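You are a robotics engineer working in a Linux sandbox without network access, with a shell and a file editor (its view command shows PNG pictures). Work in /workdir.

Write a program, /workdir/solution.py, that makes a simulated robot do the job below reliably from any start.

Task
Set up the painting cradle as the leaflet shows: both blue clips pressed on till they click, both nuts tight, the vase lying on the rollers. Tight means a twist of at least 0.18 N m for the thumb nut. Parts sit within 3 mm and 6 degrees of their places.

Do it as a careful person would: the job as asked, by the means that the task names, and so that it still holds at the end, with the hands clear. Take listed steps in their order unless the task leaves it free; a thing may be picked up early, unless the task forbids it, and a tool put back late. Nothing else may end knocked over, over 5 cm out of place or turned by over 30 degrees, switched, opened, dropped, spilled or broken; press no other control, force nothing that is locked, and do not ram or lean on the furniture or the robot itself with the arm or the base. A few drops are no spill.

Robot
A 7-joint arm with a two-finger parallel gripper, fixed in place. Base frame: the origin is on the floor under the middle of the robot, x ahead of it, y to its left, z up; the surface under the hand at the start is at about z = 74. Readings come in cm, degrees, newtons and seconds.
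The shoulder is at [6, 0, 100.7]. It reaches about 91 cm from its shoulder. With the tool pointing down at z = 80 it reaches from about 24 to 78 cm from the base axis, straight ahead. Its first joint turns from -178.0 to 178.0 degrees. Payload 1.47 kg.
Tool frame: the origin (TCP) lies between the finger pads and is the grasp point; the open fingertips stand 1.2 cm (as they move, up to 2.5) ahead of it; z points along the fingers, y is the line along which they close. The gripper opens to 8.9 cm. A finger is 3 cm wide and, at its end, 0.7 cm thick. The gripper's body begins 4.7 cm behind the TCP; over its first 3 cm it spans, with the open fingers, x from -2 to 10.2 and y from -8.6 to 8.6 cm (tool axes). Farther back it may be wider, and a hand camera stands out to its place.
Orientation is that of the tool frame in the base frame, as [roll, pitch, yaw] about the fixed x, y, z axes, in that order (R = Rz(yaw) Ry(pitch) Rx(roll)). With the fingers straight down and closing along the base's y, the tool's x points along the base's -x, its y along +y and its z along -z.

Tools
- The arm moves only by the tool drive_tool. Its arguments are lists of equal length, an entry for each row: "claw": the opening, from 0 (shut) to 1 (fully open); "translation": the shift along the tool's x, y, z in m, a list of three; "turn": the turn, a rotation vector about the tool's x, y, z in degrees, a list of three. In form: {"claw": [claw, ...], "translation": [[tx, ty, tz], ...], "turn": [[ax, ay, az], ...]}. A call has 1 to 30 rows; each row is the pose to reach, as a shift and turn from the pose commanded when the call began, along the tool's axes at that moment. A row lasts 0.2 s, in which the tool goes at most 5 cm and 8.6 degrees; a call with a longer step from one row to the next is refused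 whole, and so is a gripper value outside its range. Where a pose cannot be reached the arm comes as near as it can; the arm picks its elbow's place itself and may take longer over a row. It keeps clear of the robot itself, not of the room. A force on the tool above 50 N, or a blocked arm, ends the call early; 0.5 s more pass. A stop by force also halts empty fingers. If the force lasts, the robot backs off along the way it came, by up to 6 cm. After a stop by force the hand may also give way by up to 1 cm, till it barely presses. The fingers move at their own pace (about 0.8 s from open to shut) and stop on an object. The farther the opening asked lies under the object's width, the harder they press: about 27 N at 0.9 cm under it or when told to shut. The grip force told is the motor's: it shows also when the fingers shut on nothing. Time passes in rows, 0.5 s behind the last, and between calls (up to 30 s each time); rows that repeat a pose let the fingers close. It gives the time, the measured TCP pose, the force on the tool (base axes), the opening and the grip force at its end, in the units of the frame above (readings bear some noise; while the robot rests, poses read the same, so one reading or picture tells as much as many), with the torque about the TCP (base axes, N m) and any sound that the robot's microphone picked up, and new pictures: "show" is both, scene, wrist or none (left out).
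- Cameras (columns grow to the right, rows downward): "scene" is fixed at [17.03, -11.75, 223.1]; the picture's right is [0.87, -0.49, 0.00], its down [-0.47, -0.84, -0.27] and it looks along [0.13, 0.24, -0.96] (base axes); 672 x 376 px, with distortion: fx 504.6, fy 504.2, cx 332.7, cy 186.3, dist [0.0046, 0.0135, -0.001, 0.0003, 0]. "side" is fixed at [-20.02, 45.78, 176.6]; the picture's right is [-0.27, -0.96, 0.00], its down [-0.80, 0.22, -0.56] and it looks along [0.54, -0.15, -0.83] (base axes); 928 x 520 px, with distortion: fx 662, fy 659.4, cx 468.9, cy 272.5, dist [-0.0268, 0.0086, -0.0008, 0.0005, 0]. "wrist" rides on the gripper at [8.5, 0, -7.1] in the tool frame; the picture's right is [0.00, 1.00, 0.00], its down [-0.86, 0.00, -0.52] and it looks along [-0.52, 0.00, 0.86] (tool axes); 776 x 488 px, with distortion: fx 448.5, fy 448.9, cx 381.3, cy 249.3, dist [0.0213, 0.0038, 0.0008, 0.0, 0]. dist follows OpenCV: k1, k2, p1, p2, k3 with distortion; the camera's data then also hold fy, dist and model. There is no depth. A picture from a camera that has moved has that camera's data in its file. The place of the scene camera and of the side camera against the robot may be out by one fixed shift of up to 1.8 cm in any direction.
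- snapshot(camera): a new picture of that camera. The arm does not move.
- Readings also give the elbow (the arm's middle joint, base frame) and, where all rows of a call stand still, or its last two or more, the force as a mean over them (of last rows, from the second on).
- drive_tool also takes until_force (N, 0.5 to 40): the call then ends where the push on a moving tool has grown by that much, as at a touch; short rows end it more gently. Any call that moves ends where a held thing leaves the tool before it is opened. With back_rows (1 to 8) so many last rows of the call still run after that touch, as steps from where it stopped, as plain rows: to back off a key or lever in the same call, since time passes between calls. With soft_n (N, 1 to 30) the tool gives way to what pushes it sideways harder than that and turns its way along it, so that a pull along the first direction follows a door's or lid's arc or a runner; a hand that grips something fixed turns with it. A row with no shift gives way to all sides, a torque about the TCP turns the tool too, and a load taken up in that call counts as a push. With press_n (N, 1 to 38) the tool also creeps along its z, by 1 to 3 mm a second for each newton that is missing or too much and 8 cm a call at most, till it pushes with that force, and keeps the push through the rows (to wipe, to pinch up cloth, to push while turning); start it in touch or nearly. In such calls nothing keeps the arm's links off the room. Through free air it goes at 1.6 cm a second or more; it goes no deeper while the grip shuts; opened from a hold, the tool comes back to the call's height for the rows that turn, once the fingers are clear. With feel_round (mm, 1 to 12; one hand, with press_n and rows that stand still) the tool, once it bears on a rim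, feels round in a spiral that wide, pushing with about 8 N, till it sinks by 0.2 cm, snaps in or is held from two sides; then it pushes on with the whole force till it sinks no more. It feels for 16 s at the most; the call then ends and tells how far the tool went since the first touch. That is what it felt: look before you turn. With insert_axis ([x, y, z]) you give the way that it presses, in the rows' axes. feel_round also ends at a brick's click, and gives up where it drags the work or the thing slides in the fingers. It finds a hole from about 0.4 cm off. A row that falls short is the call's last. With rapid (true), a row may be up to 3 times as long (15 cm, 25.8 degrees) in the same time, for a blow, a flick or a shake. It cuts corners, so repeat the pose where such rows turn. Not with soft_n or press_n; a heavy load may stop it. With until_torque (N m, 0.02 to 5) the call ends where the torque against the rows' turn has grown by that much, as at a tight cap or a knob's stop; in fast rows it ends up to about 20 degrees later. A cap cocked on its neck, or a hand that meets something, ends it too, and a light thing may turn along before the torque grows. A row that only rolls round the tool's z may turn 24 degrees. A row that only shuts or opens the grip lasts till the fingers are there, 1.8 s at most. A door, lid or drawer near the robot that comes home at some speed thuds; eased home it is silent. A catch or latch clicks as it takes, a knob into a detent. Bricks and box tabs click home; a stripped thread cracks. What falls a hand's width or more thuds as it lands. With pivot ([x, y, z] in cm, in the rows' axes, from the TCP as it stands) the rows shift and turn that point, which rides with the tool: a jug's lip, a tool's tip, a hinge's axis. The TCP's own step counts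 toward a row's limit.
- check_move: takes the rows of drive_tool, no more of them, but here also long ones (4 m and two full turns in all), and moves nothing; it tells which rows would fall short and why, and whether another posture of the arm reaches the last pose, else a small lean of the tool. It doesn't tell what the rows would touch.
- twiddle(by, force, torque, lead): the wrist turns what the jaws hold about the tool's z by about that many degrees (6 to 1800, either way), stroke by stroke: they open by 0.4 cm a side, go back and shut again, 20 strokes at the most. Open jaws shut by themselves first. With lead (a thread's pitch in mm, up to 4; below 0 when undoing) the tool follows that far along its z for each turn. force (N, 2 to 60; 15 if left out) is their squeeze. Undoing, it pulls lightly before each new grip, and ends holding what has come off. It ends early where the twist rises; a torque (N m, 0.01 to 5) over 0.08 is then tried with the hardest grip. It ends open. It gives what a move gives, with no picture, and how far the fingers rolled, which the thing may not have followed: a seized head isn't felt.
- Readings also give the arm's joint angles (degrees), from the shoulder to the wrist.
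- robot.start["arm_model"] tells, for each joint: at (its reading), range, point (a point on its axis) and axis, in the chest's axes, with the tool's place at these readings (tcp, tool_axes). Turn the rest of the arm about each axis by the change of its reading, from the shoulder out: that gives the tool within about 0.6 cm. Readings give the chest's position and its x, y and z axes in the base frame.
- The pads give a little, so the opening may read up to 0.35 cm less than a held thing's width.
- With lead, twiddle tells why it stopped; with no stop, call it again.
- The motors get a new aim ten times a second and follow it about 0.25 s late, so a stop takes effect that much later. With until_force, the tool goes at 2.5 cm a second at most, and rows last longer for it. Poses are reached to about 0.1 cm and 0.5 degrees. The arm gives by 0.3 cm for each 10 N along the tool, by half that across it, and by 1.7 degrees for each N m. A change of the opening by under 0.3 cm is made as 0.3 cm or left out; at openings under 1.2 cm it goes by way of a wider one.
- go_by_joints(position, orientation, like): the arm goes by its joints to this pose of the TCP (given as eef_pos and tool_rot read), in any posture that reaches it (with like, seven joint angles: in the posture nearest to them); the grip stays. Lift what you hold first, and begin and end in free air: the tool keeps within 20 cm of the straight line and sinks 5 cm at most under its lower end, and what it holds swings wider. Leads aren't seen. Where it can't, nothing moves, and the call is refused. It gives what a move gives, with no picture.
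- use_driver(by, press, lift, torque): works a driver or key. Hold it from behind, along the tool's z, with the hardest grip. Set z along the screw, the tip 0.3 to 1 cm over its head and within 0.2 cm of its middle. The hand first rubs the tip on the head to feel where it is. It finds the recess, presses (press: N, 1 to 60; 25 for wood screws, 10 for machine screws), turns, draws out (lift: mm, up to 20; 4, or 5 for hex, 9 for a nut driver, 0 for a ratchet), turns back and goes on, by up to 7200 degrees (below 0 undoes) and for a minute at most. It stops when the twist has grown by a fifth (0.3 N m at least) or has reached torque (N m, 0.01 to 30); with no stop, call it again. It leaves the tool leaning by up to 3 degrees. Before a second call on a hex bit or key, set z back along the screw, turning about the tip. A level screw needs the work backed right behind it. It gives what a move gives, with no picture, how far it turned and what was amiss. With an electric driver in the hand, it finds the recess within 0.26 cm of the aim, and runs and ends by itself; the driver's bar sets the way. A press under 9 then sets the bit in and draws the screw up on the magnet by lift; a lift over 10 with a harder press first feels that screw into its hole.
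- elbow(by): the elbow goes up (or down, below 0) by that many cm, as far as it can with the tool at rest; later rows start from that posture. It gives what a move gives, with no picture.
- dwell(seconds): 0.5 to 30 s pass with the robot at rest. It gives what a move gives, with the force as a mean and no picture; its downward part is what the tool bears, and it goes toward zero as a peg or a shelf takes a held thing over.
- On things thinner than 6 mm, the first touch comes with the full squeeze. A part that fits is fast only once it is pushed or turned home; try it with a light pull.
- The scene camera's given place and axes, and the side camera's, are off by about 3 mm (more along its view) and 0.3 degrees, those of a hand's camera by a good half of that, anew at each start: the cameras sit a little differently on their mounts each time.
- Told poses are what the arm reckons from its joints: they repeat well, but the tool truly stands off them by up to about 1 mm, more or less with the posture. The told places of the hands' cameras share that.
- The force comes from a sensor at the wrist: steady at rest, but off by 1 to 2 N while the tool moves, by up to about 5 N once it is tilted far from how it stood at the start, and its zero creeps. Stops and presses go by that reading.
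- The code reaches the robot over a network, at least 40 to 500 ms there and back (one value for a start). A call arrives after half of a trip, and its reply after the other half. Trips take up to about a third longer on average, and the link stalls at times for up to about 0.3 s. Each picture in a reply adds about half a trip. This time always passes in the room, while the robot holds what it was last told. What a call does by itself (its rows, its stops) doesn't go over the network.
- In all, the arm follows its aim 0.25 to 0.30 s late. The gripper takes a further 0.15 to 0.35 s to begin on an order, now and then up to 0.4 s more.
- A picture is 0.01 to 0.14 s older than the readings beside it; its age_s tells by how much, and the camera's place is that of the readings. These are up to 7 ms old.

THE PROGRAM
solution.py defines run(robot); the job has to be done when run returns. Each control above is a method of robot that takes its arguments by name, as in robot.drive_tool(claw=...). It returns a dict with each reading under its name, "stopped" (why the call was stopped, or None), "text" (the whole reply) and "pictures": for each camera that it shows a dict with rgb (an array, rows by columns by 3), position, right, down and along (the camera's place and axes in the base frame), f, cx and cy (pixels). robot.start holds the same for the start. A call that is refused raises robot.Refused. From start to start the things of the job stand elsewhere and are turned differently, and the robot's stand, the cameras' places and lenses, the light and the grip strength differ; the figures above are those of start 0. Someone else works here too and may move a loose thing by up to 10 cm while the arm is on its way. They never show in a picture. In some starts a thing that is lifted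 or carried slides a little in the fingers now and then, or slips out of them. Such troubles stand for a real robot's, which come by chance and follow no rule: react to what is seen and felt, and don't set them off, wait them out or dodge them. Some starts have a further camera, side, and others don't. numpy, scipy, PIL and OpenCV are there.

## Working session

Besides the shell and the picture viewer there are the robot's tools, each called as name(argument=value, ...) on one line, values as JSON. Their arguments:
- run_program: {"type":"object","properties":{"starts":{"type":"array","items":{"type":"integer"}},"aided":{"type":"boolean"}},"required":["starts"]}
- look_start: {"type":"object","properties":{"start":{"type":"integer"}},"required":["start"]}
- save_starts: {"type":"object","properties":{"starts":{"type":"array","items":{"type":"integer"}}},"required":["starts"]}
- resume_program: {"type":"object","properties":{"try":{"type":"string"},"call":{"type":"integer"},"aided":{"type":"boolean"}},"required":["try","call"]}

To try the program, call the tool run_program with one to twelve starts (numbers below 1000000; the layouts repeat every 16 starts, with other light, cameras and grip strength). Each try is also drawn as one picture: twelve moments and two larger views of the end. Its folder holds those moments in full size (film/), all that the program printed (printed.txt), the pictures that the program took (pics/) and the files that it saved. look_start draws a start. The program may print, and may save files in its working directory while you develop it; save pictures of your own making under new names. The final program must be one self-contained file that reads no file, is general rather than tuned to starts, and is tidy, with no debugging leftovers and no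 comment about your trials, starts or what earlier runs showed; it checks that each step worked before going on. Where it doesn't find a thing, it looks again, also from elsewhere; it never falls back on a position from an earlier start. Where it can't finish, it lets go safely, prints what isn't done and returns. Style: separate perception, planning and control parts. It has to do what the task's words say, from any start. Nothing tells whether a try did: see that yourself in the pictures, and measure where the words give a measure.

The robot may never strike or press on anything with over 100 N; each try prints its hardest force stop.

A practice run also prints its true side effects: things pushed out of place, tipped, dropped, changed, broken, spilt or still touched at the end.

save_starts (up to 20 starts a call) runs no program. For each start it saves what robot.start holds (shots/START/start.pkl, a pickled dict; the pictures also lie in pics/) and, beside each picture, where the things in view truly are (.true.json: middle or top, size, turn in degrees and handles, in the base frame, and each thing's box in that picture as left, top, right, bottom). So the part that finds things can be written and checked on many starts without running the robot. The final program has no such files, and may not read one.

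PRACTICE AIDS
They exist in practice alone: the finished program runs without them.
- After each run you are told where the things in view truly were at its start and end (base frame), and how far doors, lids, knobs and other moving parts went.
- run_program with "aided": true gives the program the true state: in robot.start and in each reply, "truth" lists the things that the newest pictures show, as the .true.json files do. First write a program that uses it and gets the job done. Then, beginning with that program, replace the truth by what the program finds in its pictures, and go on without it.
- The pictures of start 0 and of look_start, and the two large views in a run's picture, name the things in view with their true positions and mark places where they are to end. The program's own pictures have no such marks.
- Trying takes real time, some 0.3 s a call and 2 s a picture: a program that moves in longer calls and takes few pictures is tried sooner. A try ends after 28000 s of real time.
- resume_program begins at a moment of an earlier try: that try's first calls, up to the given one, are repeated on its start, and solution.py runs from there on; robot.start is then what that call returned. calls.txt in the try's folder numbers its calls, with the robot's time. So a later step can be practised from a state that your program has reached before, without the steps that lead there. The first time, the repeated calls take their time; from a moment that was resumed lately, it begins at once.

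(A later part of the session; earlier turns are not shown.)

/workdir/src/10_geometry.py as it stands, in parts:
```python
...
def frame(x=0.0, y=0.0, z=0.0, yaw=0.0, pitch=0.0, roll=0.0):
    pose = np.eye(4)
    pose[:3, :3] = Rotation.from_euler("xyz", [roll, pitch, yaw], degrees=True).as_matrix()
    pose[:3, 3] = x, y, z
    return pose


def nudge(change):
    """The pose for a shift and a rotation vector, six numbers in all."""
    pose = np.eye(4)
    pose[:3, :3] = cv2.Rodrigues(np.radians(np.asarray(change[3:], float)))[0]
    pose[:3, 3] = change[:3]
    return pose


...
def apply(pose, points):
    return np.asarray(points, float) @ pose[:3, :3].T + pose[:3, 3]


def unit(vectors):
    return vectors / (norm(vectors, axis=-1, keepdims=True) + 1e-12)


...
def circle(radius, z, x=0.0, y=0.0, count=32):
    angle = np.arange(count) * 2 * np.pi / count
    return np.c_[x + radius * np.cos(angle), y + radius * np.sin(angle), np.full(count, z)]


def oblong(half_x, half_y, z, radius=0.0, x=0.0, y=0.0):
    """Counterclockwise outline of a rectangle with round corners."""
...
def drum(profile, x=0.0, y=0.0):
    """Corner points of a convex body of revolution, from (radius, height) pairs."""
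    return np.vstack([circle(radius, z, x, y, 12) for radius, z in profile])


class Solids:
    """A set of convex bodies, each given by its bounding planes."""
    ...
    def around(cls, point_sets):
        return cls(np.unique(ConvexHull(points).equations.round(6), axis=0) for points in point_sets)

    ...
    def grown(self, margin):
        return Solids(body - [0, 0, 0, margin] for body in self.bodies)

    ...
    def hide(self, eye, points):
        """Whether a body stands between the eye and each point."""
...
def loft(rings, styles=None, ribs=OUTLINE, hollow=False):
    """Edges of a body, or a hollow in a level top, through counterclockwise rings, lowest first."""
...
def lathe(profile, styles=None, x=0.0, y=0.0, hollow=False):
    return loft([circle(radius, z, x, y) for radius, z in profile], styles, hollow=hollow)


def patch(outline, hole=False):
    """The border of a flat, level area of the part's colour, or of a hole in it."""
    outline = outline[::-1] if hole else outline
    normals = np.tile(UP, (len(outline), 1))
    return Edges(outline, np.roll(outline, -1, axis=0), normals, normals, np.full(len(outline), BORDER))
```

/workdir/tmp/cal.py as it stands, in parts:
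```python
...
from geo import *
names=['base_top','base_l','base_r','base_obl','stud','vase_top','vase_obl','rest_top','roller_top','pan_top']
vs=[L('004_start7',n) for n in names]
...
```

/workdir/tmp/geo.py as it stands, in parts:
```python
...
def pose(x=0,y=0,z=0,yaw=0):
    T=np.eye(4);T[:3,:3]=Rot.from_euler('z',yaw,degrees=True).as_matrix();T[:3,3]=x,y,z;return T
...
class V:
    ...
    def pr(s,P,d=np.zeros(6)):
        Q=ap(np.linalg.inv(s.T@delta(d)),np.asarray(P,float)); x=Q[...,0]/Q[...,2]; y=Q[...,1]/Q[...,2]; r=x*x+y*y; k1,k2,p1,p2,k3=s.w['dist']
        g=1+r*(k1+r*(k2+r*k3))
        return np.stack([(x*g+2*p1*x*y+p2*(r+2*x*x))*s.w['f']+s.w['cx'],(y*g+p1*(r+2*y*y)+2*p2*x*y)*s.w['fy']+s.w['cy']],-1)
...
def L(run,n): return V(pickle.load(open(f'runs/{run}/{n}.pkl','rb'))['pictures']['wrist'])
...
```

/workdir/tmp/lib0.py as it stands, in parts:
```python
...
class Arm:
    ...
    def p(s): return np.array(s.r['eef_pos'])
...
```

View /workdir/tmp/a.png

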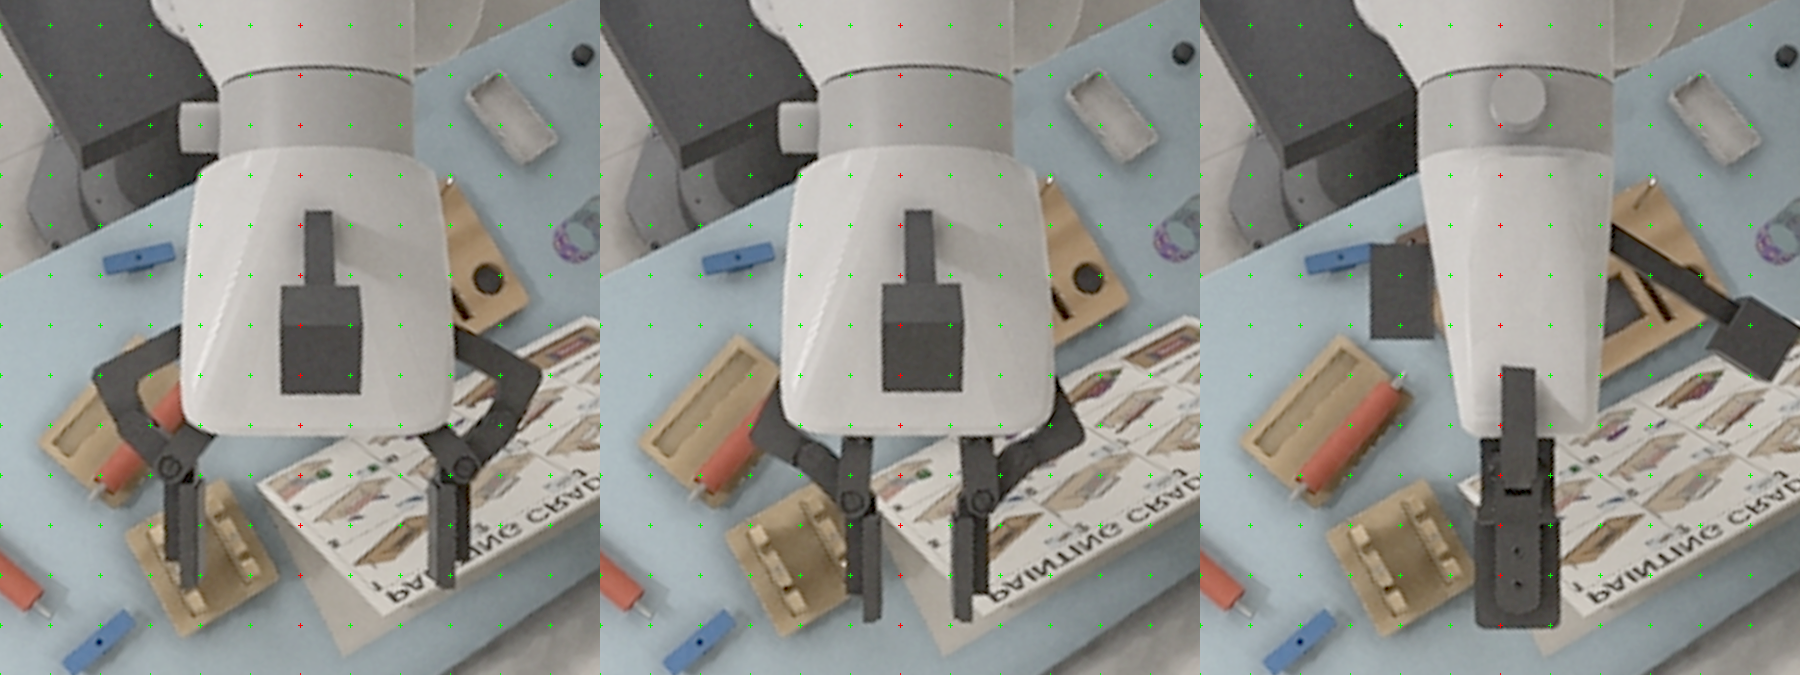

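```bash
cd /workdir; cat > src/20_models.py <<'E'
# ======================================================================
# Models: the parts, their places on the cradle, the hand
# ======================================================================

@dataclass(eq=False)
class Kind:
    """A kind of part. Its origin is under its middle, x runs along a long part."""
    name: str
    colour: str
    edges: Edges
    bodies: list
    width: float = 0.0          # between the jaws
    hold: tuple = (0, 0, 0)     # the point that the pads take
    axis: int = None            # the axis that it is round about

    def __post_init__(self):
        self.solids = Solids.around(self.bodies)
        self.corners = np.vstack(self.bodies)
        self.middle = (self.corners.min(axis=0) + self.corners.max(axis=0)) / 2
        self.skin = np.vstack([skin_points(body) for body in self.bodies])


def skin_points(body, spacing=1.2):
    """Evenly spread points on the edges of a convex body."""
    pairs = {tuple(sorted(pair)) for face in ConvexHull(body).simplices
             for pair in itertools.combinations(face, 2)}
    points = np.vstack([np.linspace(body[i], body[j], int(norm(body[i] - body[j]) / spacing) + 2)
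                        for i, j in sorted(pairs)])
    return points[np.unique(np.round(points / spacing), axis=0, return_index=True)[1]]


BASE_TOP, POCKET_FLOOR, STUD_TOP = 2.1, 1.1, 10.1
CRADLE_Y, CHEEK_X, NOTCH_X, CHEEK_TOP, AXLE_Z = 2.2, 7.5, 2.2, 5.8, 4.7
STUD_X, STUD_Y, CUP_X, CUP_Y = 11.0, -6.2, 12.1, 4.0
CLIP_SKIRT, ROLLER_RADIUS, VASE_RADIUS = 1.0, 1.4, 2.5
LYING = frame(pitch=90)


def model_base():
    edges = loft([oblong(15, 8.5, z, 0.8) for z in (POCKET_FLOOR, BASE_TOP)])
    throat, styles = BASE_TOP - 0.2, [BORDER, OUTLINE, OUTLINE]
    for x, half_x, half_y in ((-CHEEK_X, 0.63, 4.55), (CHEEK_X, 0.63, 4.55), (0, 5.57, 2.8)):
        edges += loft([oblong(half_x + e, half_y + e, z, 0, x, CRADLE_Y)
                       for e, z in ((0, POCKET_FLOOR), (0, throat), (0.2, BASE_TOP))], styles, hollow=True)
    edges += lathe([(1.86, POCKET_FLOOR), (1.86, throat), (2.06, BASE_TOP)], styles, CUP_X, CUP_Y, True)
    strips = [((-15, 15), (-8.5, -2.4)), ((-15, 15), (6.8, 8.5)), ((-15, -8.2), (-3, 7)),
              ((-6.8, -5.6), (-3, 7)), ((5.6, 6.8), (-3, 7)), ((8.2, 10.2), (-3, 7))]
    bodies = [box(xs, ys, (0, throat)) for xs, ys in strips]
    bodies += [drum([(0.3, BASE_TOP), (0.3, STUD_TOP)], x, STUD_Y) for x in (-STUD_X, STUD_X)]
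    return Kind("cradle base", "board", edges, bodies)


def model_pan():
    edges = loft([oblong(5.45, 2.7, z, 0.6) for z in (0, 1.8)])
    return Kind("drip pan", "white", edges, [box((-5.45, 5.45), (-2.7, 2.7), (0, 1.8))], 5.4, (0, 0, 1.8))


def model_cheek():
    top, low, bevel = CHEEK_TOP, AXLE_Z - 0.4, 0.3
    lands = [(NOTCH_X + 0.45, 4.5), (-NOTCH_X + 0.45, NOTCH_X - 0.45), (-4.5, -NOTCH_X - 0.45)]
    profile, bodies = [(-4.5, 0), (4.5, 0)], [box((-4.5, 4.5), (-0.6, 0.6), (0, low))]
    for index, (left, right) in enumerate(lands):
        land = [(right, low), (right, top - bevel), (right - bevel, top),
                (left + bevel, top), (left, top - bevel), (left, low)]
        profile += land[index == 0:len(land) - (index == 2)]
        bodies.append(np.array([(x, y, z) for x, z in land for y in (-0.6, 0.6)]))
    edges = loft([[(x, z, y) for x, z in profile] for y in (-0.6, 0.6)], [CREASE] * 2, CREASE)
    bodies.append(drum([(0.28, top), (0.2, 6.4)]))
    return Kind("slotted cheek", "beech", edges.at(frame(roll=90)), bodies, 1.2, (0, 0, 4.2))


def model_roller():
    rubber = [(ROLLER_RADIUS, -6.5), (ROLLER_RADIUS, 6.5)]
    bodies = [apply(LYING, drum(profile)) for profile in (rubber, [(0.4, -8.6), (0.4, 8.6)])]
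    return Kind("rubber roller", "red", lathe(rubber, [CREASE] * 2).at(LYING), bodies, 2.8, (0, 0, 0), 0)


def model_clip():
    edges = loft([oblong(3.8, 1.0, z, 0.3) for z in (CLIP_SKIRT, 1.8)]) + patch(circle(0.31, 1.8), hole=True)
    bodies = [box((-3.8, 3.8), (-1, 1), (CLIP_SKIRT, 1.8))]
    for y in (-0.83, 0.83):
        edges += loft([oblong(1.4, 0.17, z, 0, 0, y) for z in (0, CLIP_SKIRT)])
        bodies.append(box((-1.4, 1.4), (y - 0.17, y + 0.17), (0, CLIP_SKIRT)))
    return Kind("keeper clip", "blue", edges, bodies, 2.0, (0, 0, 1.8))


def model_pillar():
    edges = patch(circle(1.1, 5.8))
    return Kind("rest pillar", "steel", edges, [drum([(1.1, 0), (1.1, 5.8)])], 2.2, (0, 0, 4.0), 2)


def model_rest():
    edges = loft([oblong(12.8, 1.4, z, 0.8) for z in (0, 1.2)])
    for x in (-STUD_X, STUD_X):
        edges += patch(circle(0.45, 1.2, x), hole=True)
    return Kind("hand rest", "walnut", edges, [box((-12.8, 12.8), (-1.4, 1.4), (0, 1.2))], 2.8, (0, 0, 1.0))


def model_round(name, colour, profile, hold, bodies=None):
    width = 2 * max(radius for radius, _ in profile)
    return Kind(name, colour, lathe(profile), [drum(p) for p in bodies or [profile]], width, (0, 0, hold), 2)


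def model_vase():
    belly = [(VASE_RADIUS, 0), (VASE_RADIUS, 8.4), (1.45, 10.6)]
    neck = [(1.45, 10.6), (2.0, 12.1)]
    return model_round("vase", "purple", belly[:1] + [(VASE_RADIUS, 4.0)], 6.3, [belly, neck])


def model_leaflet():
    """Origin under the middle of the front edge; the sheet leans back along y."""
    sheet = loft([oblong(21, 14.85, z, 0, 0, 14.85) for z in (-0.2, 0)]).at(frame(z=0.1, roll=63))
    wedge = [(x, y, z) for x in (-21, 21) for y, z in ((0, 0), (13.5, 26.6), (14.2, 26.3), (19.3, 0))]
    return Kind("leaflet", "paper", sheet, [np.array(wedge, float)])


def model_tray(name, half_x, half_y, height):
    edges = loft([oblong(half_x, half_y, z, 0.7) for z in (0, height)])
    return Kind(name, "beech", edges, [box((-half_x, half_x), (-half_y, half_y), (0, height))])


BASE, PAN, CHEEK, ROLLER, CLIP = model_base(), model_pan(), model_cheek(), model_roller(), model_clip()
PILLAR, REST, VASE, LEAFLET = model_pillar(), model_rest(), model_vase(), model_leaflet()
NUT = model_round("thumb nut", "black", [(1.3, 0), (1.3, 1.55), (1.0, 1.8)], 1.6)
CUP = model_round("brush cup", "green", [(1.8, 0), (1.8, 4.8)], 3.4)
ROLLER_TRAY = model_tray("roller holder", 7.6, 5.2, 1.4)
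CHEEK_TRAY = model_tray("cheek holder", 6.0, 5.5, 2.0)


@dataclass(eq=False)
class Part:
    kind: Kind
    pose: np.ndarray
    score: float = 1.0

    @property
    def solids(self):
        return self.kind.solids.at(self.pose)

    @property
    def middle(self):
        return apply(self.pose, self.kind.middle)

    @property
    def bottom(self):
        return apply(self.pose, self.kind.corners)[:, 2].min()


@dataclass(eq=False)
class Step:
    """One part's place on the base, as the leaflet shows it."""
    kind: Kind
    place: np.ndarray
    travel: float       # from where the part meets its guides to its place
    floor: float        # how near the table the fingertips may come there


def leaflet_steps():
    axle = POCKET_FLOOR + AXLE_Z
    clip = POCKET_FLOOR + CHEEK_TOP - CLIP_SKIRT
    rest = BASE_TOP + 5.8
    vase = axle + np.sqrt((ROLLER_RADIUS + VASE_RADIUS) ** 2 - NOTCH_X ** 2)
    sides = (-1, 1)
    return ([Step(PAN, frame(0, CRADLE_Y, POCKET_FLOOR), 1.0, BASE_TOP + 0.12)]
            + [Step(CHEEK, frame(s * CHEEK_X, CRADLE_Y, POCKET_FLOOR, 90), 1.0, 3.5) for s in sides]
            + [Step(ROLLER, frame(0, CRADLE_Y + s * NOTCH_X, axle), 1.5, 3.5) for s in sides]
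            + [Step(CLIP, frame(s * CHEEK_X, CRADLE_Y, clip, 90), 1.0, axle + 1.2) for s in sides]
            + [Step(PILLAR, frame(s * STUD_X, STUD_Y, BASE_TOP), STUD_TOP - BASE_TOP, 3.0) for s in sides]
            + [Step(REST, frame(0, STUD_Y, rest), STUD_TOP - rest, rest)]
            + [Step(NUT, frame(s * STUD_X, STUD_Y, rest + 1.2), 1.0, rest + 1.6) for s in sides]
            + [Step(CUP, frame(CUP_X, CUP_Y, POCKET_FLOOR), 1.0, BASE_TOP + 0.5)]
            + [Step(VASE, frame(-6.05, CRADLE_Y, vase) @ LYING, 1.0, axle + 1.6)])


FULL_OPENING = 8.88


def fingertip(opening):
    """How far the fingertips stand ahead of the TCP; they swing on links 5.5 cm long."""
    return np.sqrt(5.5 ** 2 - (3.55 - (FULL_OPENING - opening) / 2) ** 2) - 3.0


def hand_balls(opening):
    """Balls (x, y, z, radius) that fill the hand, in the tool's frame."""
    tip, inner = fingertip(opening), opening / 2
    knuckle = np.array([0, 5.8 + 0.24 * opening, tip - 6.8 - 0.17 * opening, 1.0])
    half = [(x, inner + 0.35, tip - back, 0.35) for x in (-1.15, 0, 1.15) for back in np.arange(0.35, 4.3, 0.75)]
    half += [(0, inner + 0.6, tip - back, 0.6) for back in (1.6, 2.6, 3.6)]
    half += list(np.linspace([0, inner + 0.9, tip - 4.8, 1.0], knuckle, 4))
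    half += [(0, 3.3, -6.9, 2.2), (0, 1.1, -6.9, 2.2), (0, 2.4, -10.0, 3.0), (0, 1.5, -14.0, 4.0)]
    rest = [(9.4, 0, -8.6, 2.3), (6.8, 0, -10.8, 1.1), (4.6, 0, -12.2, 1.1), (-4.0, 0, -10.5, 2.8),
            (0, 0, -18.0, 5.5), (0, 0, -24.0, 5.5)]
    return np.vstack([half, np.array(half) * [1, -1, 1, 1], rest])


@lru_cache(maxsize=None)
def finger_solids(opening):
    """What the fingers hide from the hand's camera, in the tool's frame."""
    tip, inner = fingertip(opening), opening / 2
    return Solids.around(box(xs, side * (inner + np.array(ys)), tip - np.array(zs)) for side in (-1, 1)
                         for xs, ys, zs in (((-1.6, 1.6), (0, 0.75), (0, 4.4)),
                                            ((-1.0, 1.0), (0, 1.3), (0.7, 4.4)),
                                            ((-1.6, 1.6), (-0.1, 2.2), (4.0, 8.0))))


E
cat > src/30_view.py <<'E'
# ======================================================================
# Perception: pictures and model fits
# ======================================================================

class View:
    """A picture with its camera's pose and lens."""

    def __init__(self, picture, mount_error=np.zeros(6), blind=Solids()):
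        self.rgb = cv2.GaussianBlur(picture["rgb"].astype(np.float32), (0, 0), 0.8)
        self.size = np.array(self.rgb.shape[1::-1])
        self.focus = np.array([picture["f"], picture.get("fy", picture["f"])], float)
        self.centre = np.array([picture["cx"], picture["cy"]], float)
        self.lens = np.array(picture.get("dist", np.zeros(5)), float)
        self.told = np.eye(4)
        axes = np.array([picture["right"], picture["down"], picture["along"]], float).T
        self.told[:3, :3] = Rotation.from_matrix(axes).as_matrix()
        self.told[:3, 3] = picture["position"]
        self.pose = self.told @ nudge(mount_error)
        self.blind = blind

    @property
    def eye(self):
        return self.pose[:3, 3]

    def pixels(self, points):
        """Pixels of points that are given in the camera's frame."""
        x, y = np.moveaxis(points[..., :2] / np.maximum(points[..., 2:], 0.5), -1, 0)
        k1, k2, p1, p2, k3 = self.lens
        r2 = np.minimum(x * x + y * y, 2.0)
        gain = 1 + r2 * (k1 + r2 * (k2 + r2 * k3))
        bent = [x * gain + 2 * p1 * x * y + p2 * (r2 + 2 * x * x), y * gain + p1 * (r2 + 2 * y * y) + 2 * p2 * x * y]
        return np.stack(bent, axis=-1) * self.focus + self.centre

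    def project(self, points):
        return self.pixels(apply(inv(self.pose), points))

    def rays(self, pixels):
        matrix = np.array([[self.focus[0], 0, self.centre[0]], [0, self.focus[1], self.centre[1]], [0, 0, 1]])
        flat = cv2.undistortPoints(np.asarray(pixels, float).reshape(-1, 1, 2), matrix, self.lens)[:, 0]
        return np.c_[flat, np.ones(len(flat))] @ self.pose[:3, :3].T

    def on_level(self, pixels, z):
        """Where the rays through these pixels meet a height."""
        rays = self.rays(pixels)
        return self.eye + rays * ((z - self.eye[2]) / np.minimum(rays[:, 2], -1e-3))[:, None]

    def frames(self, pixels, margin=4):
        return np.all((pixels >= margin) & (pixels < self.size - margin), axis=-1)

    def sees(self, points, blockers=Solids(), margin=4):
        return self.frames(self.project(points), margin) & ~(self.blind + blockers).hide(self.eye, points)


def sample(image, pixels):
    """Interpolated values of an image at a two-dimensional array of pixels."""
    return cv2.remap(image, pixels.astype(np.float32), None, cv2.INTER_LINEAR, borderMode=cv2.BORDER_REPLICATE)


def visible_edges(kind, pose, view, blockers, spacing):
    """Points on the edges that the view shows, in the part's frame.

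    Returns the points, their directions with the part on the left, and which of them
    should have another colour on the right.
    """
    edges, eye = kind.edges, apply(inv(pose), view.eye)
    along = unit(edges.end - edges.start)
    left, right = dot(edges.left, eye - edges.start) > 0, dot(edges.right, eye - edges.start) > 0
    rim = (left != right) & (dot(np.cross(edges.left, edges.right), along) > 0)
    shown = np.flatnonzero(rim | (left & right & (edges.style != OUTLINE)))
    ends = [np.clip(view.project(apply(pose, p[shown])), -400, 1200) for p in (edges.start, edges.end)]
    marks = np.r_[0, np.cumsum(norm(ends[1] - ends[0], axis=1))]
    spots = np.arange(spacing / 2, marks[-1], spacing)
    which = np.searchsorted(marks, spots) - 1
    share = ((spots - marks[which]) / np.diff(marks)[which])[:, None]
    which = shown[which]
    points = edges.start[which] * (1 - share) + edges.end[which] * share
    keep = view.sees(apply(pose, points), blockers) & ~kind.solids.grown(-0.07).hide(eye, points)
    directions = along[which] * np.where(left[which], 1, -1)[:, None]
    return points[keep], directions[keep], (rim | (edges.style == BORDER))[which][keep]


def outward_normals(view, to_camera, points, directions):
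    """Pixels of edge points, and the unit vectors across the edges, away from the part."""
    pixels = view.pixels(apply(to_camera, points))
    tangent = unit(view.pixels(apply(to_camera, points + 0.01 * directions)) - pixels)
    return pixels, tangent[..., ::-1] * [-1, 1]


@dataclass
class Matches:
    """Model points and the picture's edges that they belong to."""
    view: View
    points: np.ndarray
    pixels: np.ndarray
    normals: np.ndarray
    weights: np.ndarray

    def misses(self, to_camera):
        return dot(self.view.pixels(apply(to_camera, self.points)) - self.pixels, self.normals)


def match_edges(kind, pose, view, blockers, reach, spacing=4.0):
    """Looks across each visible model edge, up to reach pixels, for the part's edge."""
    points, directions, outer = visible_edges(kind, pose, view, blockers, spacing)
    if not len(points):
        return Matches(view, points, np.zeros((0, 2)), np.zeros((0, 2)), np.zeros(0))
    pixels, normals = outward_normals(view, inv(view.pose) @ pose, points, directions)
    offsets = np.arange(-reach - 3, reach + 3.01, 0.5)
    line = pixels[:, None] + offsets[:, None] * normals[:, None]
    aside = 1.5 * normals[:, None, ::-1] * [-1, 1]
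    colours = sum(sample(view.rgb, line + k * aside) for k in (-1, 0, 1)) / 3
    likeness = sample(view.likeness(kind.colour), line)
    slope = norm(colours[:, 7:-3] - colours[:, 3:-7], axis=2), norm(colours[:, 8:-4] - colours[:, 4:-8], axis=2), \
        norm(colours[:, 9:-3 + 0] - colours[:, 5:-7], axis=2) if False else None
    return None
E
python3 - <<'E'
s=open('/workdir/src/30_view.py').read()
i=s.index("    slope = norm(colours[:, 7:-3]")
s=s[:i]+'''    slope = norm(colours[:, 4:] - colours[:, :-4], axis=2)
    before, here, after = slope[:, 3:-5], slope[:, 4:-4], slope[:, 5:-3]
    inside, outside, offsets = likeness[:, :-12], likeness[:, 12:], offsets[6:-6]
    strength = here / (here + 5 + 0.05 * colours[:, 6:-6].mean(axis=2))
    merit = strength * (here >= np.maximum(before, after))
    merit *= np.where(outer[:, None], inside * (1 - 0.6 * outside), 0.6 * np.maximum(inside, outside))
    merit *= view.frames(line[:, 6:-6], 2)
    best = np.arange(len(points)), np.argmax(merit * np.exp(-0.5 * (offsets / reach) ** 2), axis=1)
    bend = np.minimum(before[best] - 2 * here[best] + after[best], -1e-6)
    found = offsets[best[1]] + np.clip(0.25 * (before[best] - after[best]) / bend, -0.25, 0.25)
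    return Matches(view, points, pixels + found[:, None] * normals, normals, merit[best])


def robust_solve(misses, weights, start, spread, tolerance):
    """Least squares that discounts outliers and keeps each unknown near zero by its spread."""
    x, spread = np.array(start, float), np.asarray(spread, float)
    now = misses(x)
    slopes = np.stack([(misses(x + 1e-3 * e) - now) / 1e-3 for e in np.eye(len(x))], axis=1) * spread
    step = np.zeros(len(x))
    for scale in (3, 2, 1.4, 1, 1):
        trust = weights / (1 + ((now + slopes @ step) / (scale * tolerance)) ** 2) ** 2 / tolerance ** 2
        normal = slopes.T @ (slopes * trust[:, None]) + np.eye(len(x))
        step = -np.linalg.solve(normal, slopes.T @ (trust * now) + x / spread)
    return x + step * spread, np.sqrt(np.diag(inv(normal))) * spread


ON_LEVEL = (3.0, 3.0, 0.02, 0.05, 0.05, 20.0)


@dataclass
class Fit:
    pose: np.ndarray
    score: float        # the share of the visible edges that the picture bears out
    count: int          # how many edge points were in view
    doubt: np.ndarray   # standard deviations of the six unknowns


def fit_pose(kind, pose, views, blockers=Solids(), spread=ON_LEVEL, reaches=(12, 8, 5, 3, 2), axes=None):
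    """Fits a part's edges to pictures. It may shift and turn by spread along the given axes."""
    if axes is None:
        axes = frame(*apply(pose, kind.middle))
    local, x = inv(axes) @ pose, np.zeros(6)
    for reach in reaches:
        found = [match_edges(kind, axes @ nudge(x) @ local, view, blockers, reach) for view in views]
        weights = np.concatenate([m.weights for m in found])
        if len(weights) < 6:
            return Fit(pose, 0.0, len(weights), np.array(spread))

        def misses(change):
            return np.concatenate([m.misses(inv(m.view.pose) @ axes @ nudge(change) @ local) for m in found])

        x, doubt = robust_solve(misses, weights, x, spread, max(0.8, reach / 3))
    score = np.mean(np.minimum(weights / 0.25, 1) * (np.abs(misses(x)) < 1.5))
    return Fit(axes @ nudge(x) @ local, score, len(weights), doubt)


'''
open('/workdir/src/30_view.py','w').write(s)
E
cat > tmp/col.py <<'E'
import sys,json; sys.path.insert(0,'tmp')
from geo import *
# colours at known points in start 7 pictures relative to the table
d=np.load('tmp/dcam7.npy')
for n in 'base_top base_obl pan_top vase_obl pillar_obl nut_obl rest_top clip_top clip_obl roller_top cheek_obl'.split():
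    v=L('004_start7',n); f=cv2.GaussianBlur(v.f,(0,0),2)+2
    a=np.log(f[...,0]/f[...,1]); b=np.log(f[...,2]/f[...,1]); m=(a<-.05)&(a>-.3)&(abs(b-.06)<.12)
    print(n,m.mean().round(2),np.median(f[m],0),np.percentile(a[m],[10,50,90]),np.percentile(b[m],[10,50,90]),np.percentile(f[m][:,1],[10,90]))
for s in range(16):
    v=V(pickle.load(open(f'shots/{s}/start.pkl','rb'))['pictures']['wrist']); f=cv2.GaussianBlur(v.f,(0,0),2)+2
    a=np.log(f[...,0]/f[...,1]); b=np.log(f[...,2]/f[...,1]); m=(a<-.08)&(a>-.4)&(abs(b-.06)<.2)
    fing=f[400:440,150:190].mean((0,1))
    print(s,m.mean().round(2),np.median(f[m],0),np.percentile(a[m],[10,50,90]),np.percentile(b[m],[10,50,90]),fing,np.log(fing/fing[1])[[0,2]],(v.rgb[400:440,150:190]-f[400:440,150:190]).std().round(1))
E
python3 tmp/col.py
```

```text
base_top 0.44 [110.618 127.83  134.373] [-0.153 -0.14  -0.118] [0.029 0.048 0.06 ] [ 87.57  154.631]
base_obl 0.39 [101.312 116.978 122.569] [-0.154 -0.144 -0.124] [0.024 0.049 0.061] [ 80.819 136.358]
pan_top 0.7 [108.618 125.509 131.717] [-0.154 -0.144 -0.124] [0.03  0.05  0.062] [ 97.158 139.019]
vase_obl 0.48 [ 87.397 100.634 104.185] [-0.155 -0.143 -0.122] [0.005 0.037 0.056] [ 72.964 112.671]
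pillar_obl 0.9 [ 97.411 112.165 115.859] [-0.148 -0.139 -0.124] [0.008 0.033 0.043] [ 84.894 125.704]
nut_obl 0.93 [ 93.079 107.291 111.462] [-0.151 -0.142 -0.126] [0.021 0.037 0.051] [ 92.748 120.634]
rest_top 0.4 [106.622 123.871 131.03 ] [-0.157 -0.145 -0.129] [0.041 0.052 0.063] [ 91.218 146.943]
clip_top 0.58 [125.286 145.51  153.273] [-0.157 -0.146 -0.127] [0.041 0.051 0.06 ] [ 96.835 164.166]
clip_obl 0.61 [131.654 152.89  161.101] [-0.157 -0.147 -0.132] [0.042 0.052 0.062] [110.986 170.607]
roller_top 0.52 [120.862 139.834 146.805] [-0.149 -0.135 -0.114] [0.03  0.047 0.056] [ 82.64  166.748]
cheek_obl 0.45 [114.356 131.742 137.649] [-0.149 -0.137 -0.108] [0.021 0.043 0.053] [ 85.807 157.058]
0 0.41 [ 82.254  95.765 101.514] [-0.17  -0.155 -0.141] [0.044 0.062 0.08 ] [25.586 26.771 26.578] [-0.045 -0.007] 1.5
1 0.38 [ 86.924  98.626 101.842] [-0.137 -0.126 -0.109] [0.016 0.033 0.047] [30.743 29.326 27.17 ] [ 0.047 -0.076] 2.4
2 0.46 [ 81.678  95.642 102.067] [-0.172 -0.157 -0.143] [0.042 0.062 0.085] [36.293 36.573 35.687] [-0.008 -0.025] 2.1
3 0.4 [106.405 118.502 127.446] [-0.119 -0.109 -0.092] [0.048 0.063 0.081] [33.307 31.38  30.573] [ 0.06  -0.026] 0.7
4 0.47 [102.956 121.927 130.565] [-0.179 -0.17  -0.15 ] [0.042 0.066 0.079] [34.774 36.523 36.217] [-0.049 -0.008] 0.8
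5 0.42 [67.241 78.576 84.156] [-0.167 -0.155 -0.136] [0.048 0.067 0.081] [21.73  21.402 20.483] [ 0.015 -0.044] 0.7
6 0.5 [132.914 161.421 185.123] [-0.203 -0.192 -0.089] [0.122 0.139 0.151] [41.304 43.127 45.533] [-0.043  0.054] 1.2
7 0.31 [ 99.6   115.058 120.026] [-0.154 -0.143 -0.125] [0.016 0.044 0.059] [40.986 40.382 38.054] [ 0.015 -0.059] 2.2
8 0.37 [74.758 83.001 86.993] [-0.122 -0.108 -0.094] [0.032 0.051 0.077] [26.83  25.455 24.051] [ 0.053 -0.057] 2.3
9 0.26 [ 92.423 102.216 103.855] [-0.121 -0.104 -0.087] [0.    0.021 0.038] [34.325 31.56  28.279] [ 0.084 -0.11 ] 1.3
10 0.59 [ 89.641 101.296 105.698] [-0.148 -0.125 -0.112] [0.027 0.046 0.081] [34.252 33.499 32.444] [ 0.022 -0.032] 1.1
11 0.32 [ 95.405 105.972 108.46 ] [-0.12  -0.105 -0.091] [0.006 0.023 0.039] [33.327 31.959 29.814] [ 0.042 -0.069] 1.8
12 0.42 [111.35  128.332 137.413] [-0.15  -0.138 -0.12 ] [0.051 0.064 0.073] [40.441 39.907 39.15 ] [ 0.013 -0.019] 0.8
13 0.55 [82.105 95.997 99.647] [-0.167 -0.156 -0.143] [0.021 0.037 0.062] [33.192 33.21  31.633] [-0.001 -0.049] 1.6
14 0.41 [ 96.828 111.771 123.218] [-0.155 -0.142 -0.122] [0.072 0.095 0.115] [36.392 35.869 36.035] [0.014 0.005] 0.7
15 0.43 [ 95.453 110.562 119.32 ] [-0.161 -0.15  -0.13 ] [0.052 0.082 0.105] [32.193 32.442 32.243] [-0.008 -0.006] 0.7
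```

```bash
cd /workdir; cat > tmp/col.py <<'E'
import sys,json,glob; sys.path.insert(0,'tmp')
from geo import *
d=np.load('tmp/dcam7.npy')
pts={'board':[(43,2,76.1),(54,-10,76.1),(38.5,0,75.6)],'floor':[(49,2,75.1),(49,9.5,75.1)],'pan':[(35.7,-23.9,74.2),(36,-21.4,75.8)],'cheektop':[(64.6,29,80.6),(62,35,80.6)],'cheekside':[(61,28.4,78),(61,29.6,78),(56.5,29,78)],'tray':[(55.6,32,76),(61,32,76),(45,32,75.4)],
'roller':[(48,30.9,77.6),(50.6,50,76.8),(50.2,48.8,76)],'clip':[(30.3,24.4,75.8),(63.3,46.5,75.8),(29.8,22.2,74.5)],'rest':[(32.8,3.8,75.2),(32.8,12,75.2)],'nut':[(46.4,-34.7,75.8),(32.7,-37.1,75.8)],'pillar':[(56.7,-37.6,79.8),(28.3,-7.9,79.8)],'cup':[(72,-28.5,76.5)],'paper':[(59.2,20,74.7),(59.5,-15,74.5)]}
vs={f[16:-4]:L('004_start7',f[16:-4]) for f in sorted(glob.glob('runs/004_start7/*.pkl'))}
for k,ps in pts.items():
  for p in ps:
    o=[]
    for n,v in vs.items():
        u=v.pr(np.array(p),d)
        if 5<u[0]<770 and 5<u[1]<(480 if 230<u[0]<540 else 320):
            c=v.f[int(u[1])-1:int(u[1])+2,int(u[0])-1:int(u[0])+2].mean((0,1))+2
            o.append([np.log(c[0]/c[1])+.143,np.log(c[2]/c[1])-.047,c.mean()])
    if o:
        o=np.array(o); print(f'{k:10s}',len(o),*[np.percentile(o[:,i],[15,50,85]).round(2) for i in range(3)])
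v=vs['vase_obl']
for u in [(378,150),(350,170),(400,190),(390,215),(372,161),(385,280),(385,200)]:
    c=v.f[u[1],u[0]]+2; print(u,np.log(c[0]/c[1])+.143,np.log(c[2]/c[1])-.047,c.mean())
E
python3 tmp/col.py
```

```text
board      8 [0.36 0.4  0.41] [-0.47 -0.44 -0.31] [ 88.96  90.88 104.75]
board      5 [0.4  0.4  0.41] [-0.47 -0.46 -0.43] [ 95.83 104.43 108.96]
board      8 [0.18 0.22 0.27] [-0.21 -0.17 -0.12] [ 64.06  86.23 100.33]
floor      7 [0.14 0.15 0.17] [-0.09 -0.07 -0.05] [47.29 48.52 64.  ]
floor      5 [0.2  0.25 0.39] [-0.4  -0.17 -0.13] [20.48 25.12 51.59]
pan        6 [0.15 0.15 0.16] [-0.08 -0.08 -0.08] [140.42 147.42 151.2 ]
pan        7 [0.14 0.15 0.15] [-0.1  -0.09 -0.07] [ 99.05 105.89 126.94]
cheektop   4 [0.33 0.34 0.35] [-0.42 -0.42 -0.42] [102.78 105.83 110.69]
cheektop   4 [0.3  0.31 0.32] [-0.4  -0.38 -0.36] [106.05 111.56 117.43]
cheekside  4 [0.32 0.34 0.35] [-0.47 -0.43 -0.42] [56.02 61.62 71.5 ]
cheekside  4 [0.33 0.33 0.35] [-0.46 -0.45 -0.43] [63.34 71.58 85.77]
cheekside  6 [0.31 0.32 0.34] [-0.41 -0.4  -0.38] [ 99.33 111.32 115.93]
tray       6 [0.31 0.32 0.33] [-0.4  -0.4  -0.38] [107.95 113.16 118.69]
tray       5 [0.34 0.36 0.36] [-0.45 -0.43 -0.41] [62.89 67.78 83.26]
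tray       4 [0.35 0.36 0.37] [-0.46 -0.44 -0.4 ] [ 97.69 100.6  103.76]
roller     3 [0.98 1.05 1.05] [-0.31 -0.3  -0.27] [73.22 74.63 76.47]
roller     4 [0.96 0.98 0.98] [-0.28 -0.27 -0.26] [79.9  84.32 85.65]
roller     4 [1.   1.04 1.06] [-0.35 -0.32 -0.3 ] [57.2  60.32 61.8 ]
clip       4 [-0.31 -0.2  -0.11] [0.29 0.34 0.4 ] [80.24 90.25 97.36]
clip       4 [-0.3  -0.28 -0.26] [0.37 0.38 0.4 ] [79.85 83.47 85.93]
clip       4 [-0.27 -0.1  -0.02] [0.04 0.17 0.34] [74.98 96.03 97.95]
rest       2 [0.44 0.45 0.45] [-0.31 -0.31 -0.31] [55.74 56.39 57.03]
rest       4 [0.39 0.42 0.45] [-0.31 -0.28 -0.25] [52.11 54.22 59.71]
nut        5 [0.12 0.13 0.14] [-0.09 -0.08 -0.05] [31.51 36.56 36.91]
nut        3 [0.11 0.12 0.12] [-0.09 -0.06 -0.04] [34.4  36.19 37.01]
pillar     1 [0.14 0.14 0.14] [-0.07 -0.07 -0.07] [160.16 160.16 160.16]
pillar     1 [0.13 0.13 0.13] [-0.05 -0.05 -0.05] [143.74 143.74 143.74]
cup        1 [-0.08 -0.08 -0.08] [-0.22 -0.22 -0.22] [67.57 67.57 67.57]
paper      1 [0.14 0.14 0.14] [-0.1 -0.1 -0.1] [143.74 143.74 143.74]
paper      4 [-0.02  0.    0.03] [-0.04 -0.01  0.02] [78.31 91.86 97.52]
(378, 150) 0.45676962 0.6998671 68.59841
(350, 170) 0.5489817 0.813196 67.52246
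(400, 190) 0.5199927 0.8071392 69.23174
(390, 215) 0.20946534 0.4118717 56.511097
(372, 161) 0.47650725 -1.5376713 92.913414
(385, 280) -0.08749683 -0.081756115 91.90274
(385, 200) -0.053909168 -0.06412544 91.55918
```

```bash
cd /workdir; python3 - <<'E'
s=open('src/30_view.py').read()
s=s.replace('''class View:
    """A picture with its camera's pose and lens."""

    def __init__(self, picture, mount_error=np.zeros(6), blind=Solids()):
''','''# Per colour: its palest and its fullest tint, as log(R/G) and log(B/G) after white balance,
# the tolerance about them, and its range of brightness against the table's.
COLOURS = {
    "table": ((-0.13, 0.06), (-0.16, 0.10), 0.06, (0.35, 1.9)),
    "board": ((0.18, -0.24), (0.36, -0.56), 0.10, (0.15, 2.0)),
    "beech": ((0.14, -0.24), (0.27, -0.50), 0.09, (0.15, 2.0)),
    "walnut": ((0.18, -0.13), (0.45, -0.36), 0.09, (0.10, 0.9)),
    "red": ((0.55, -0.12), (1.30, -0.35), 0.22, (0.15, 2.0)),
    "blue": ((-0.30, 0.30), (-0.75, 0.65), 0.15, (0.15, 2.0)),
    "green": ((-0.35, -0.22), (-1.50, -0.90), 0.22, (0.05, 1.5)),
    "purple": ((0.10, 0.45), (0.50, 1.00), 0.22, (0.15, 1.5)),
    "black": ((-0.05, 0.03), (0.03, -0.04), 0.14, (0.00, 0.5)),
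    "white": ((-0.03, 0.02), (0.04, -0.04), 0.06, (0.60, 3.0)),
    "steel": ((-0.02, 0.01), (0.05, -0.06), 0.07, (0.55, 3.0)),
    "paper": ((-0.02, 0.01), (0.05, -0.07), 0.07, (0.65, 3.0)),
}
TABLE_TINT = np.array([-0.143, 0.08])


def tints(rgb):
    logs = np.log(rgb + 3)
    return logs[..., [0, 2]] - logs[..., 1:2]


@dataclass
class Light:
    """The camera's colour cast and how bright it shows the table."""
    cast: np.ndarray = field(default_factory=lambda: np.zeros(2))
    level: float = 110.0


class View:
    """A picture with its camera's pose and lens."""

    def __init__(self, picture, light, mount_error=np.zeros(6), blind=Solids()):
''')
s=s.replace('''        self.blind = blind

''','''        self.light, self.blind, self.maps = light, blind, {}

    def likeness(self, colour):
        """How well each pixel fits a colour, from 0 to 1."""
        if colour not in self.maps:
            pale, full, tolerance, (dark, bright) = COLOURS[colour]
            smooth = cv2.GaussianBlur(self.rgb, (0, 0), 0.7)
            tint, line = tints(smooth) - self.light.cast - pale, np.subtract(full, pale)
            off = norm(tint - np.clip(tint @ line / (line @ line), 0, 1)[..., None] * line, axis=2)
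            level = smooth.mean(axis=2) / self.light.level
            lit = np.clip(0.5 + np.minimum(level - dark, bright - level) / 0.15, 0, 1)
            self.maps[colour] = (np.clip(1.5 - off / tolerance, 0, 1) * lit).astype(np.float32)
        return self.maps[colour]

''')
open('src/30_view.py','w').write(s)
E
cat > build.sh <<'E'
#!/bin/bash
# usage: build.sh [dev files...]
cd /workdir; cat src/*.py > tmp/sol.py; cat tmp/sol.py "$@" > solution.py
E
chmod +x build.sh; ./build.sh
cat > tmp/dv.py <<'E'
import sys; sys.path.insert(0,'/workdir/tmp')
import sol; from sol import *
import pickle
np.set_printoptions(precision=3,suppress=True,linewidth=170)
def crop(view,parts,size=(520,390),pad=25,text='',blockers=Solids(),box_=None):
    P=[]
    for k,p in parts:
        pts,_,_=visible_edges(k,p,view,blockers,3.0); P.append(view.project(apply(p,pts)))
    A=np.vstack(P) if P else np.zeros((0,2))
    if box_ is not None or len(A)==0: lo,hi=np.array([0,0]),view.size
    else: lo=np.maximum(A.min(0)-pad,0).astype(int); hi=(A.max(0)+pad).astype(int)
    im=np.clip(255*(view.rgb[lo[1]:hi[1],lo[0]:hi[0],::-1]/(1.7*view.light.level))**.8,0,255).astype(np.uint8); sc=min(size[0]/im.shape[1],size[1]/im.shape[0])
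    im=cv2.resize(im,None,fx=sc,fy=sc,interpolation=cv2.INTER_CUBIC)
    for u in A: cv2.circle(im,tuple((((u-lo+.5)*sc-.5)*16).astype(int).tolist()),10,(0,255,0),-1,cv2.LINE_AA,4)
    o=np.zeros((size[1],size[0],3),np.uint8); o[:im.shape[0],:im.shape[1]]=im[:size[1],:size[0]]
    cv2.putText(o,text,(3,14),0,.5,(0,255,255),1)
    return o
def sheet(ims,path='/workdir/tmp/a.png',cols=3):
    ims=list(ims)
    while len(ims)%cols: ims.append(ims[0]*0)
    cv2.imwrite(path,np.vstack([np.hstack(ims[i:i+cols]) for i in range(0,len(ims),cols)]))
def dims(make,d0,poses,views,blockers=Solids(),dsig=.3,spread=(.3,.3,.001,.001,.001,2),reaches=(8,5,3,2,2,2)):
    """make(d)->Kind; joint fit of dims and poses; poses: list of (pose,[views])"""
    d=np.array(d0,float); X=[np.zeros(6) for _ in poses]
    x=np.zeros(len(d)+6*len(poses)); n=len(d)
    for reach in reaches:
        k=make(d0+x[:n]); ms=[]
        for i,p in enumerate(poses):
            for v in views[i]:
                m=match_edges(k,p@nudge(x[n+6*i:n+6*i+6]),v,blockers,reach)
                if len(m.points):
                    e=k.edges; ab=e.end-e.start; t=np.clip(dot(m.points[:,None]-e.start,ab)/(dot(ab,ab)+1e-12),0,1)
                    j=norm(e.start+t[...,None]*ab-m.points[:,None],axis=2).argmin(1); ms.append((i,m,j,t[np.arange(len(j)),j][:,None]))
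        def misses(x):
            e=make(d0+x[:n]).edges; out=[]
            for i,m,j,t in ms:
                m.points=e.start[j]*(1-t)+e.end[j]*t; out.append(m.misses(inv(m.view.pose)@poses[i]@nudge(x[n+6*i:n+6*i+6])))
            return np.concatenate(out)
        w=np.concatenate([m[1].weights for m in ms])
        x,sd=robust_solve(misses,w,x,np.r_[np.full(n,dsig),np.tile(spread,len(poses))],max(.8,reach/3))
    r=misses(x); print(k.name,'dims',d0+x[:n],'sd',sd[:n],'pose',x[n:].reshape(-1,6)[:,[0,1,2,5]].ravel(),'in',np.mean((abs(r)<1)&(w>.1)).round(2),len(r))
    return make(d0+x[:n]),[p@nudge(x[n+6*i:n+6*i+6]) for i,p in enumerate(poses)]
E
cat > tmp/dim.py <<'E'
from dv import *
import glob
d=np.load('tmp/dcam7.npy'); light=Light(np.array([0,-.033]),120)
def L(n):
    v=View(pickle.load(open(f'runs/004_start7/{n}.pkl','rb'))['pictures']['wrist'],light,d)
    M=frame(8.51,0,-7.14,90,0,-31.13); v.blind=finger_solids(8.88).grown(.1).at(v.told@inv(M)); return v
A=np.array; ims=[]
def mk(d):
    zt,zf,zh,sx,sy,shx,shy,phx,phy,py,cx,cy,cr,zl,hx,hy=d
    edges = loft([oblong(hx, hy, z, 0.8) for z in (zl, zt)]); st=[BORDER,OUTLINE,OUTLINE]
    for x,y,a,b in ((-sx,sy,shx,shy),(sx,sy,shx,shy),(0,py,phx,phy)):
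        edges += loft([oblong(a+e,b+e,z,0,x,y) for e,z in ((0,zf),(0,zh),(.2,zt))],st,hollow=True)
    edges += lathe([(cr,zf),(cr,zh),(cr+.2,zt)],st,cx,cy,True)
    k=Kind.__new__(Kind); k.__dict__.update(BASE.__dict__); k.edges=edges; return k
def K(K0,edges):
    k=Kind.__new__(Kind); k.__dict__.update(K0.__dict__); k.edges=edges; k.solids=K0.solids.grown(-.1); return k
vs=[L(n) for n in ['base_top','base_l','base_r','base_obl','stud','vase_top','vase_obl','rest_top','roller_top','pan_top']]
k,p=dims(mk,A([2.1,1.1,1.9,7.5,2.2,.63,4.55,5.57,2.8,2.2,12.1,4,1.86,1.1,15,8.5]),[frame(47.1,2,74,-90)],[vs])
vs=[[L(n) for n in ['cheek_obl','cheek_side','clip_end','roller2_top']]]*2
def mk(d):
    top,low,bevel,nx,nw,ht,hl=d
    lands = [(nx + nw, hl), (-nx + nw, nx - nw), (-hl, -nx - nw)]; profile=[(-hl,1.3),(hl,1.3)]
    for index, (left, right) in enumerate(lands):
        land = [(right, low), (right, top - bevel), (right - bevel, top),(left + bevel, top), (left, top - bevel), (left, low)]
        profile += land[index == 0:len(land) - (index == 2)]
    return K(CHEEK,loft([[(x, z, y) for x, z in profile] for y in (-ht, ht)], [CREASE] * 2, CREASE).at(frame(roll=90)))
P=[frame(61.1,29,74.8),frame(61.1,35,74.8)]
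k,p=dims(mk,A([5.8,4.4,.3,2.2,.45,.6,4.5]),P,vs,blockers=CHEEK.solids.grown(-.25).at(P[0]))
ims+=[crop(v,[(k,q) for q in p]) for v in vs[0][:2]]
vs=[[L(n) for n in ['roller_top','roller2_top','clip_end']],[L(n) for n in ['roller2_top','clip_end']]]
k,p=dims(lambda d:K(ROLLER,lathe([(d[0],-d[1]),(d[0],d[1])],[CREASE]*2).at(LYING)),A([1.4,6.5]),[frame(48.1,30.9,76.2,-109),frame(50.7,50,75.4,-20)],vs)
ims+=[crop(vs[0][0],[(k,p[0])])]
def mk(d):
    hx,hy,zs,zt,sx,sy,hr=d
    e=loft([oblong(hx,hy,z,.3) for z in (zs,zt)])+patch(circle(hr,zt),True)
    for s in (-1,1): e+=loft([oblong(sx,.15,z,0,0,s*(sy-.15)) for z in (0,zs)])
    return K(CLIP,e)
vs=[[L(n) for n in ['clip_top','clip_obl','rest_top','base_top']],[L(n) for n in ['roller2_top','clip_end','cheek_obl']]]
k,p=dims(mk,A([3.8,1,1,1.8,1.4,1,.31]),[frame(30.9,22.4,74,104),frame(63.1,44.5,74,80)],vs)
ims+=[crop(vs[0][1],[(k,p[0])])]
def mk(d):
    e=loft([oblong(d[0],d[1],z,d[2]) for z in (0,d[3])])
    for s in (-1,1): e+=patch(circle(d[4],d[3],s*d[5]),True)
    return K(REST,e)
vs=[[L(n) for n in ['rest_top','base_top','clip_top','clip_obl','pan_top']]]
k,p=dims(mk,A([12.8,1.4,.8,1.2,.45,11]),[frame(32.9,3.8,74,-89)],vs)
ims+=[crop(vs[0][3],[(k,p[0])])]
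vs=[[L(n) for n in ['pan_top','pan_obl','base_top','vase_top']]]
k,p=dims(lambda d:K(PAN,loft([oblong(d[0],d[1],z,d[2]) for z in (0,d[3])])),A([5.45,2.7,.6,1.8]),[frame(35.8,-23.9,74,-8)],vs)
ims+=[crop(vs[0][1],[(k,p[0])])]
vs=[[L(n) for n in ['nut_obl','pan_obl','vase_obl','vase_top']],[L(n) for n in ['pan_top','pan_obl','nut_top']]]
k,p=dims(lambda d:K(NUT,lathe([(d[0],0),(d[0],d[1]),(d[2],1.8)])),A([1.3,1.55,1.0]),[frame(46.5,-34.7,74),frame(32.8,-37.1,74)],vs)
ims+=[crop(vs[0][0],[(k,p[0])])]
vs=[[L(n) for n in ['pillar_obl','vase_top']],[L(n) for n in ['rest_top']]]
k,p=dims(lambda d:K(PILLAR,patch(circle(d[0],5.8))),A([1.1]),[frame(56.1,-37.6,74),frame(27.7,-7.9,74)],vs)
ims+=[crop(vs[0][0],[(k,p[0])])]
vs=[[L(n) for n in ['vase_obl','base_top','stud','pan_obl','base_r']]]
k,p=dims(lambda d:K(VASE,lathe([(d[0],d[1]),(d[0],d[2])])),A([2.5,0,4]),[frame(52,-22.3,74)],vs)
ims+=[crop(vs[0][0],[(k,p[0])],pad=100)]
sheet(ims)
E
PYTHONPATH=tmp python3 tmp/dim.py
```

```text
Traceback (most recent call last):
  File "/workdir/tmp/dim.py", line 1, in <module>
    from dv import *
  File "/workdir/tmp/dv.py", line 2, in <module>
    import sol; from sol import *
    ^^^^^^^^^^
  File "/workdir/tmp/sol.py", line 10, in <module>
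    import cv2
ModuleNotFoundError: No module named 'cv2'
```

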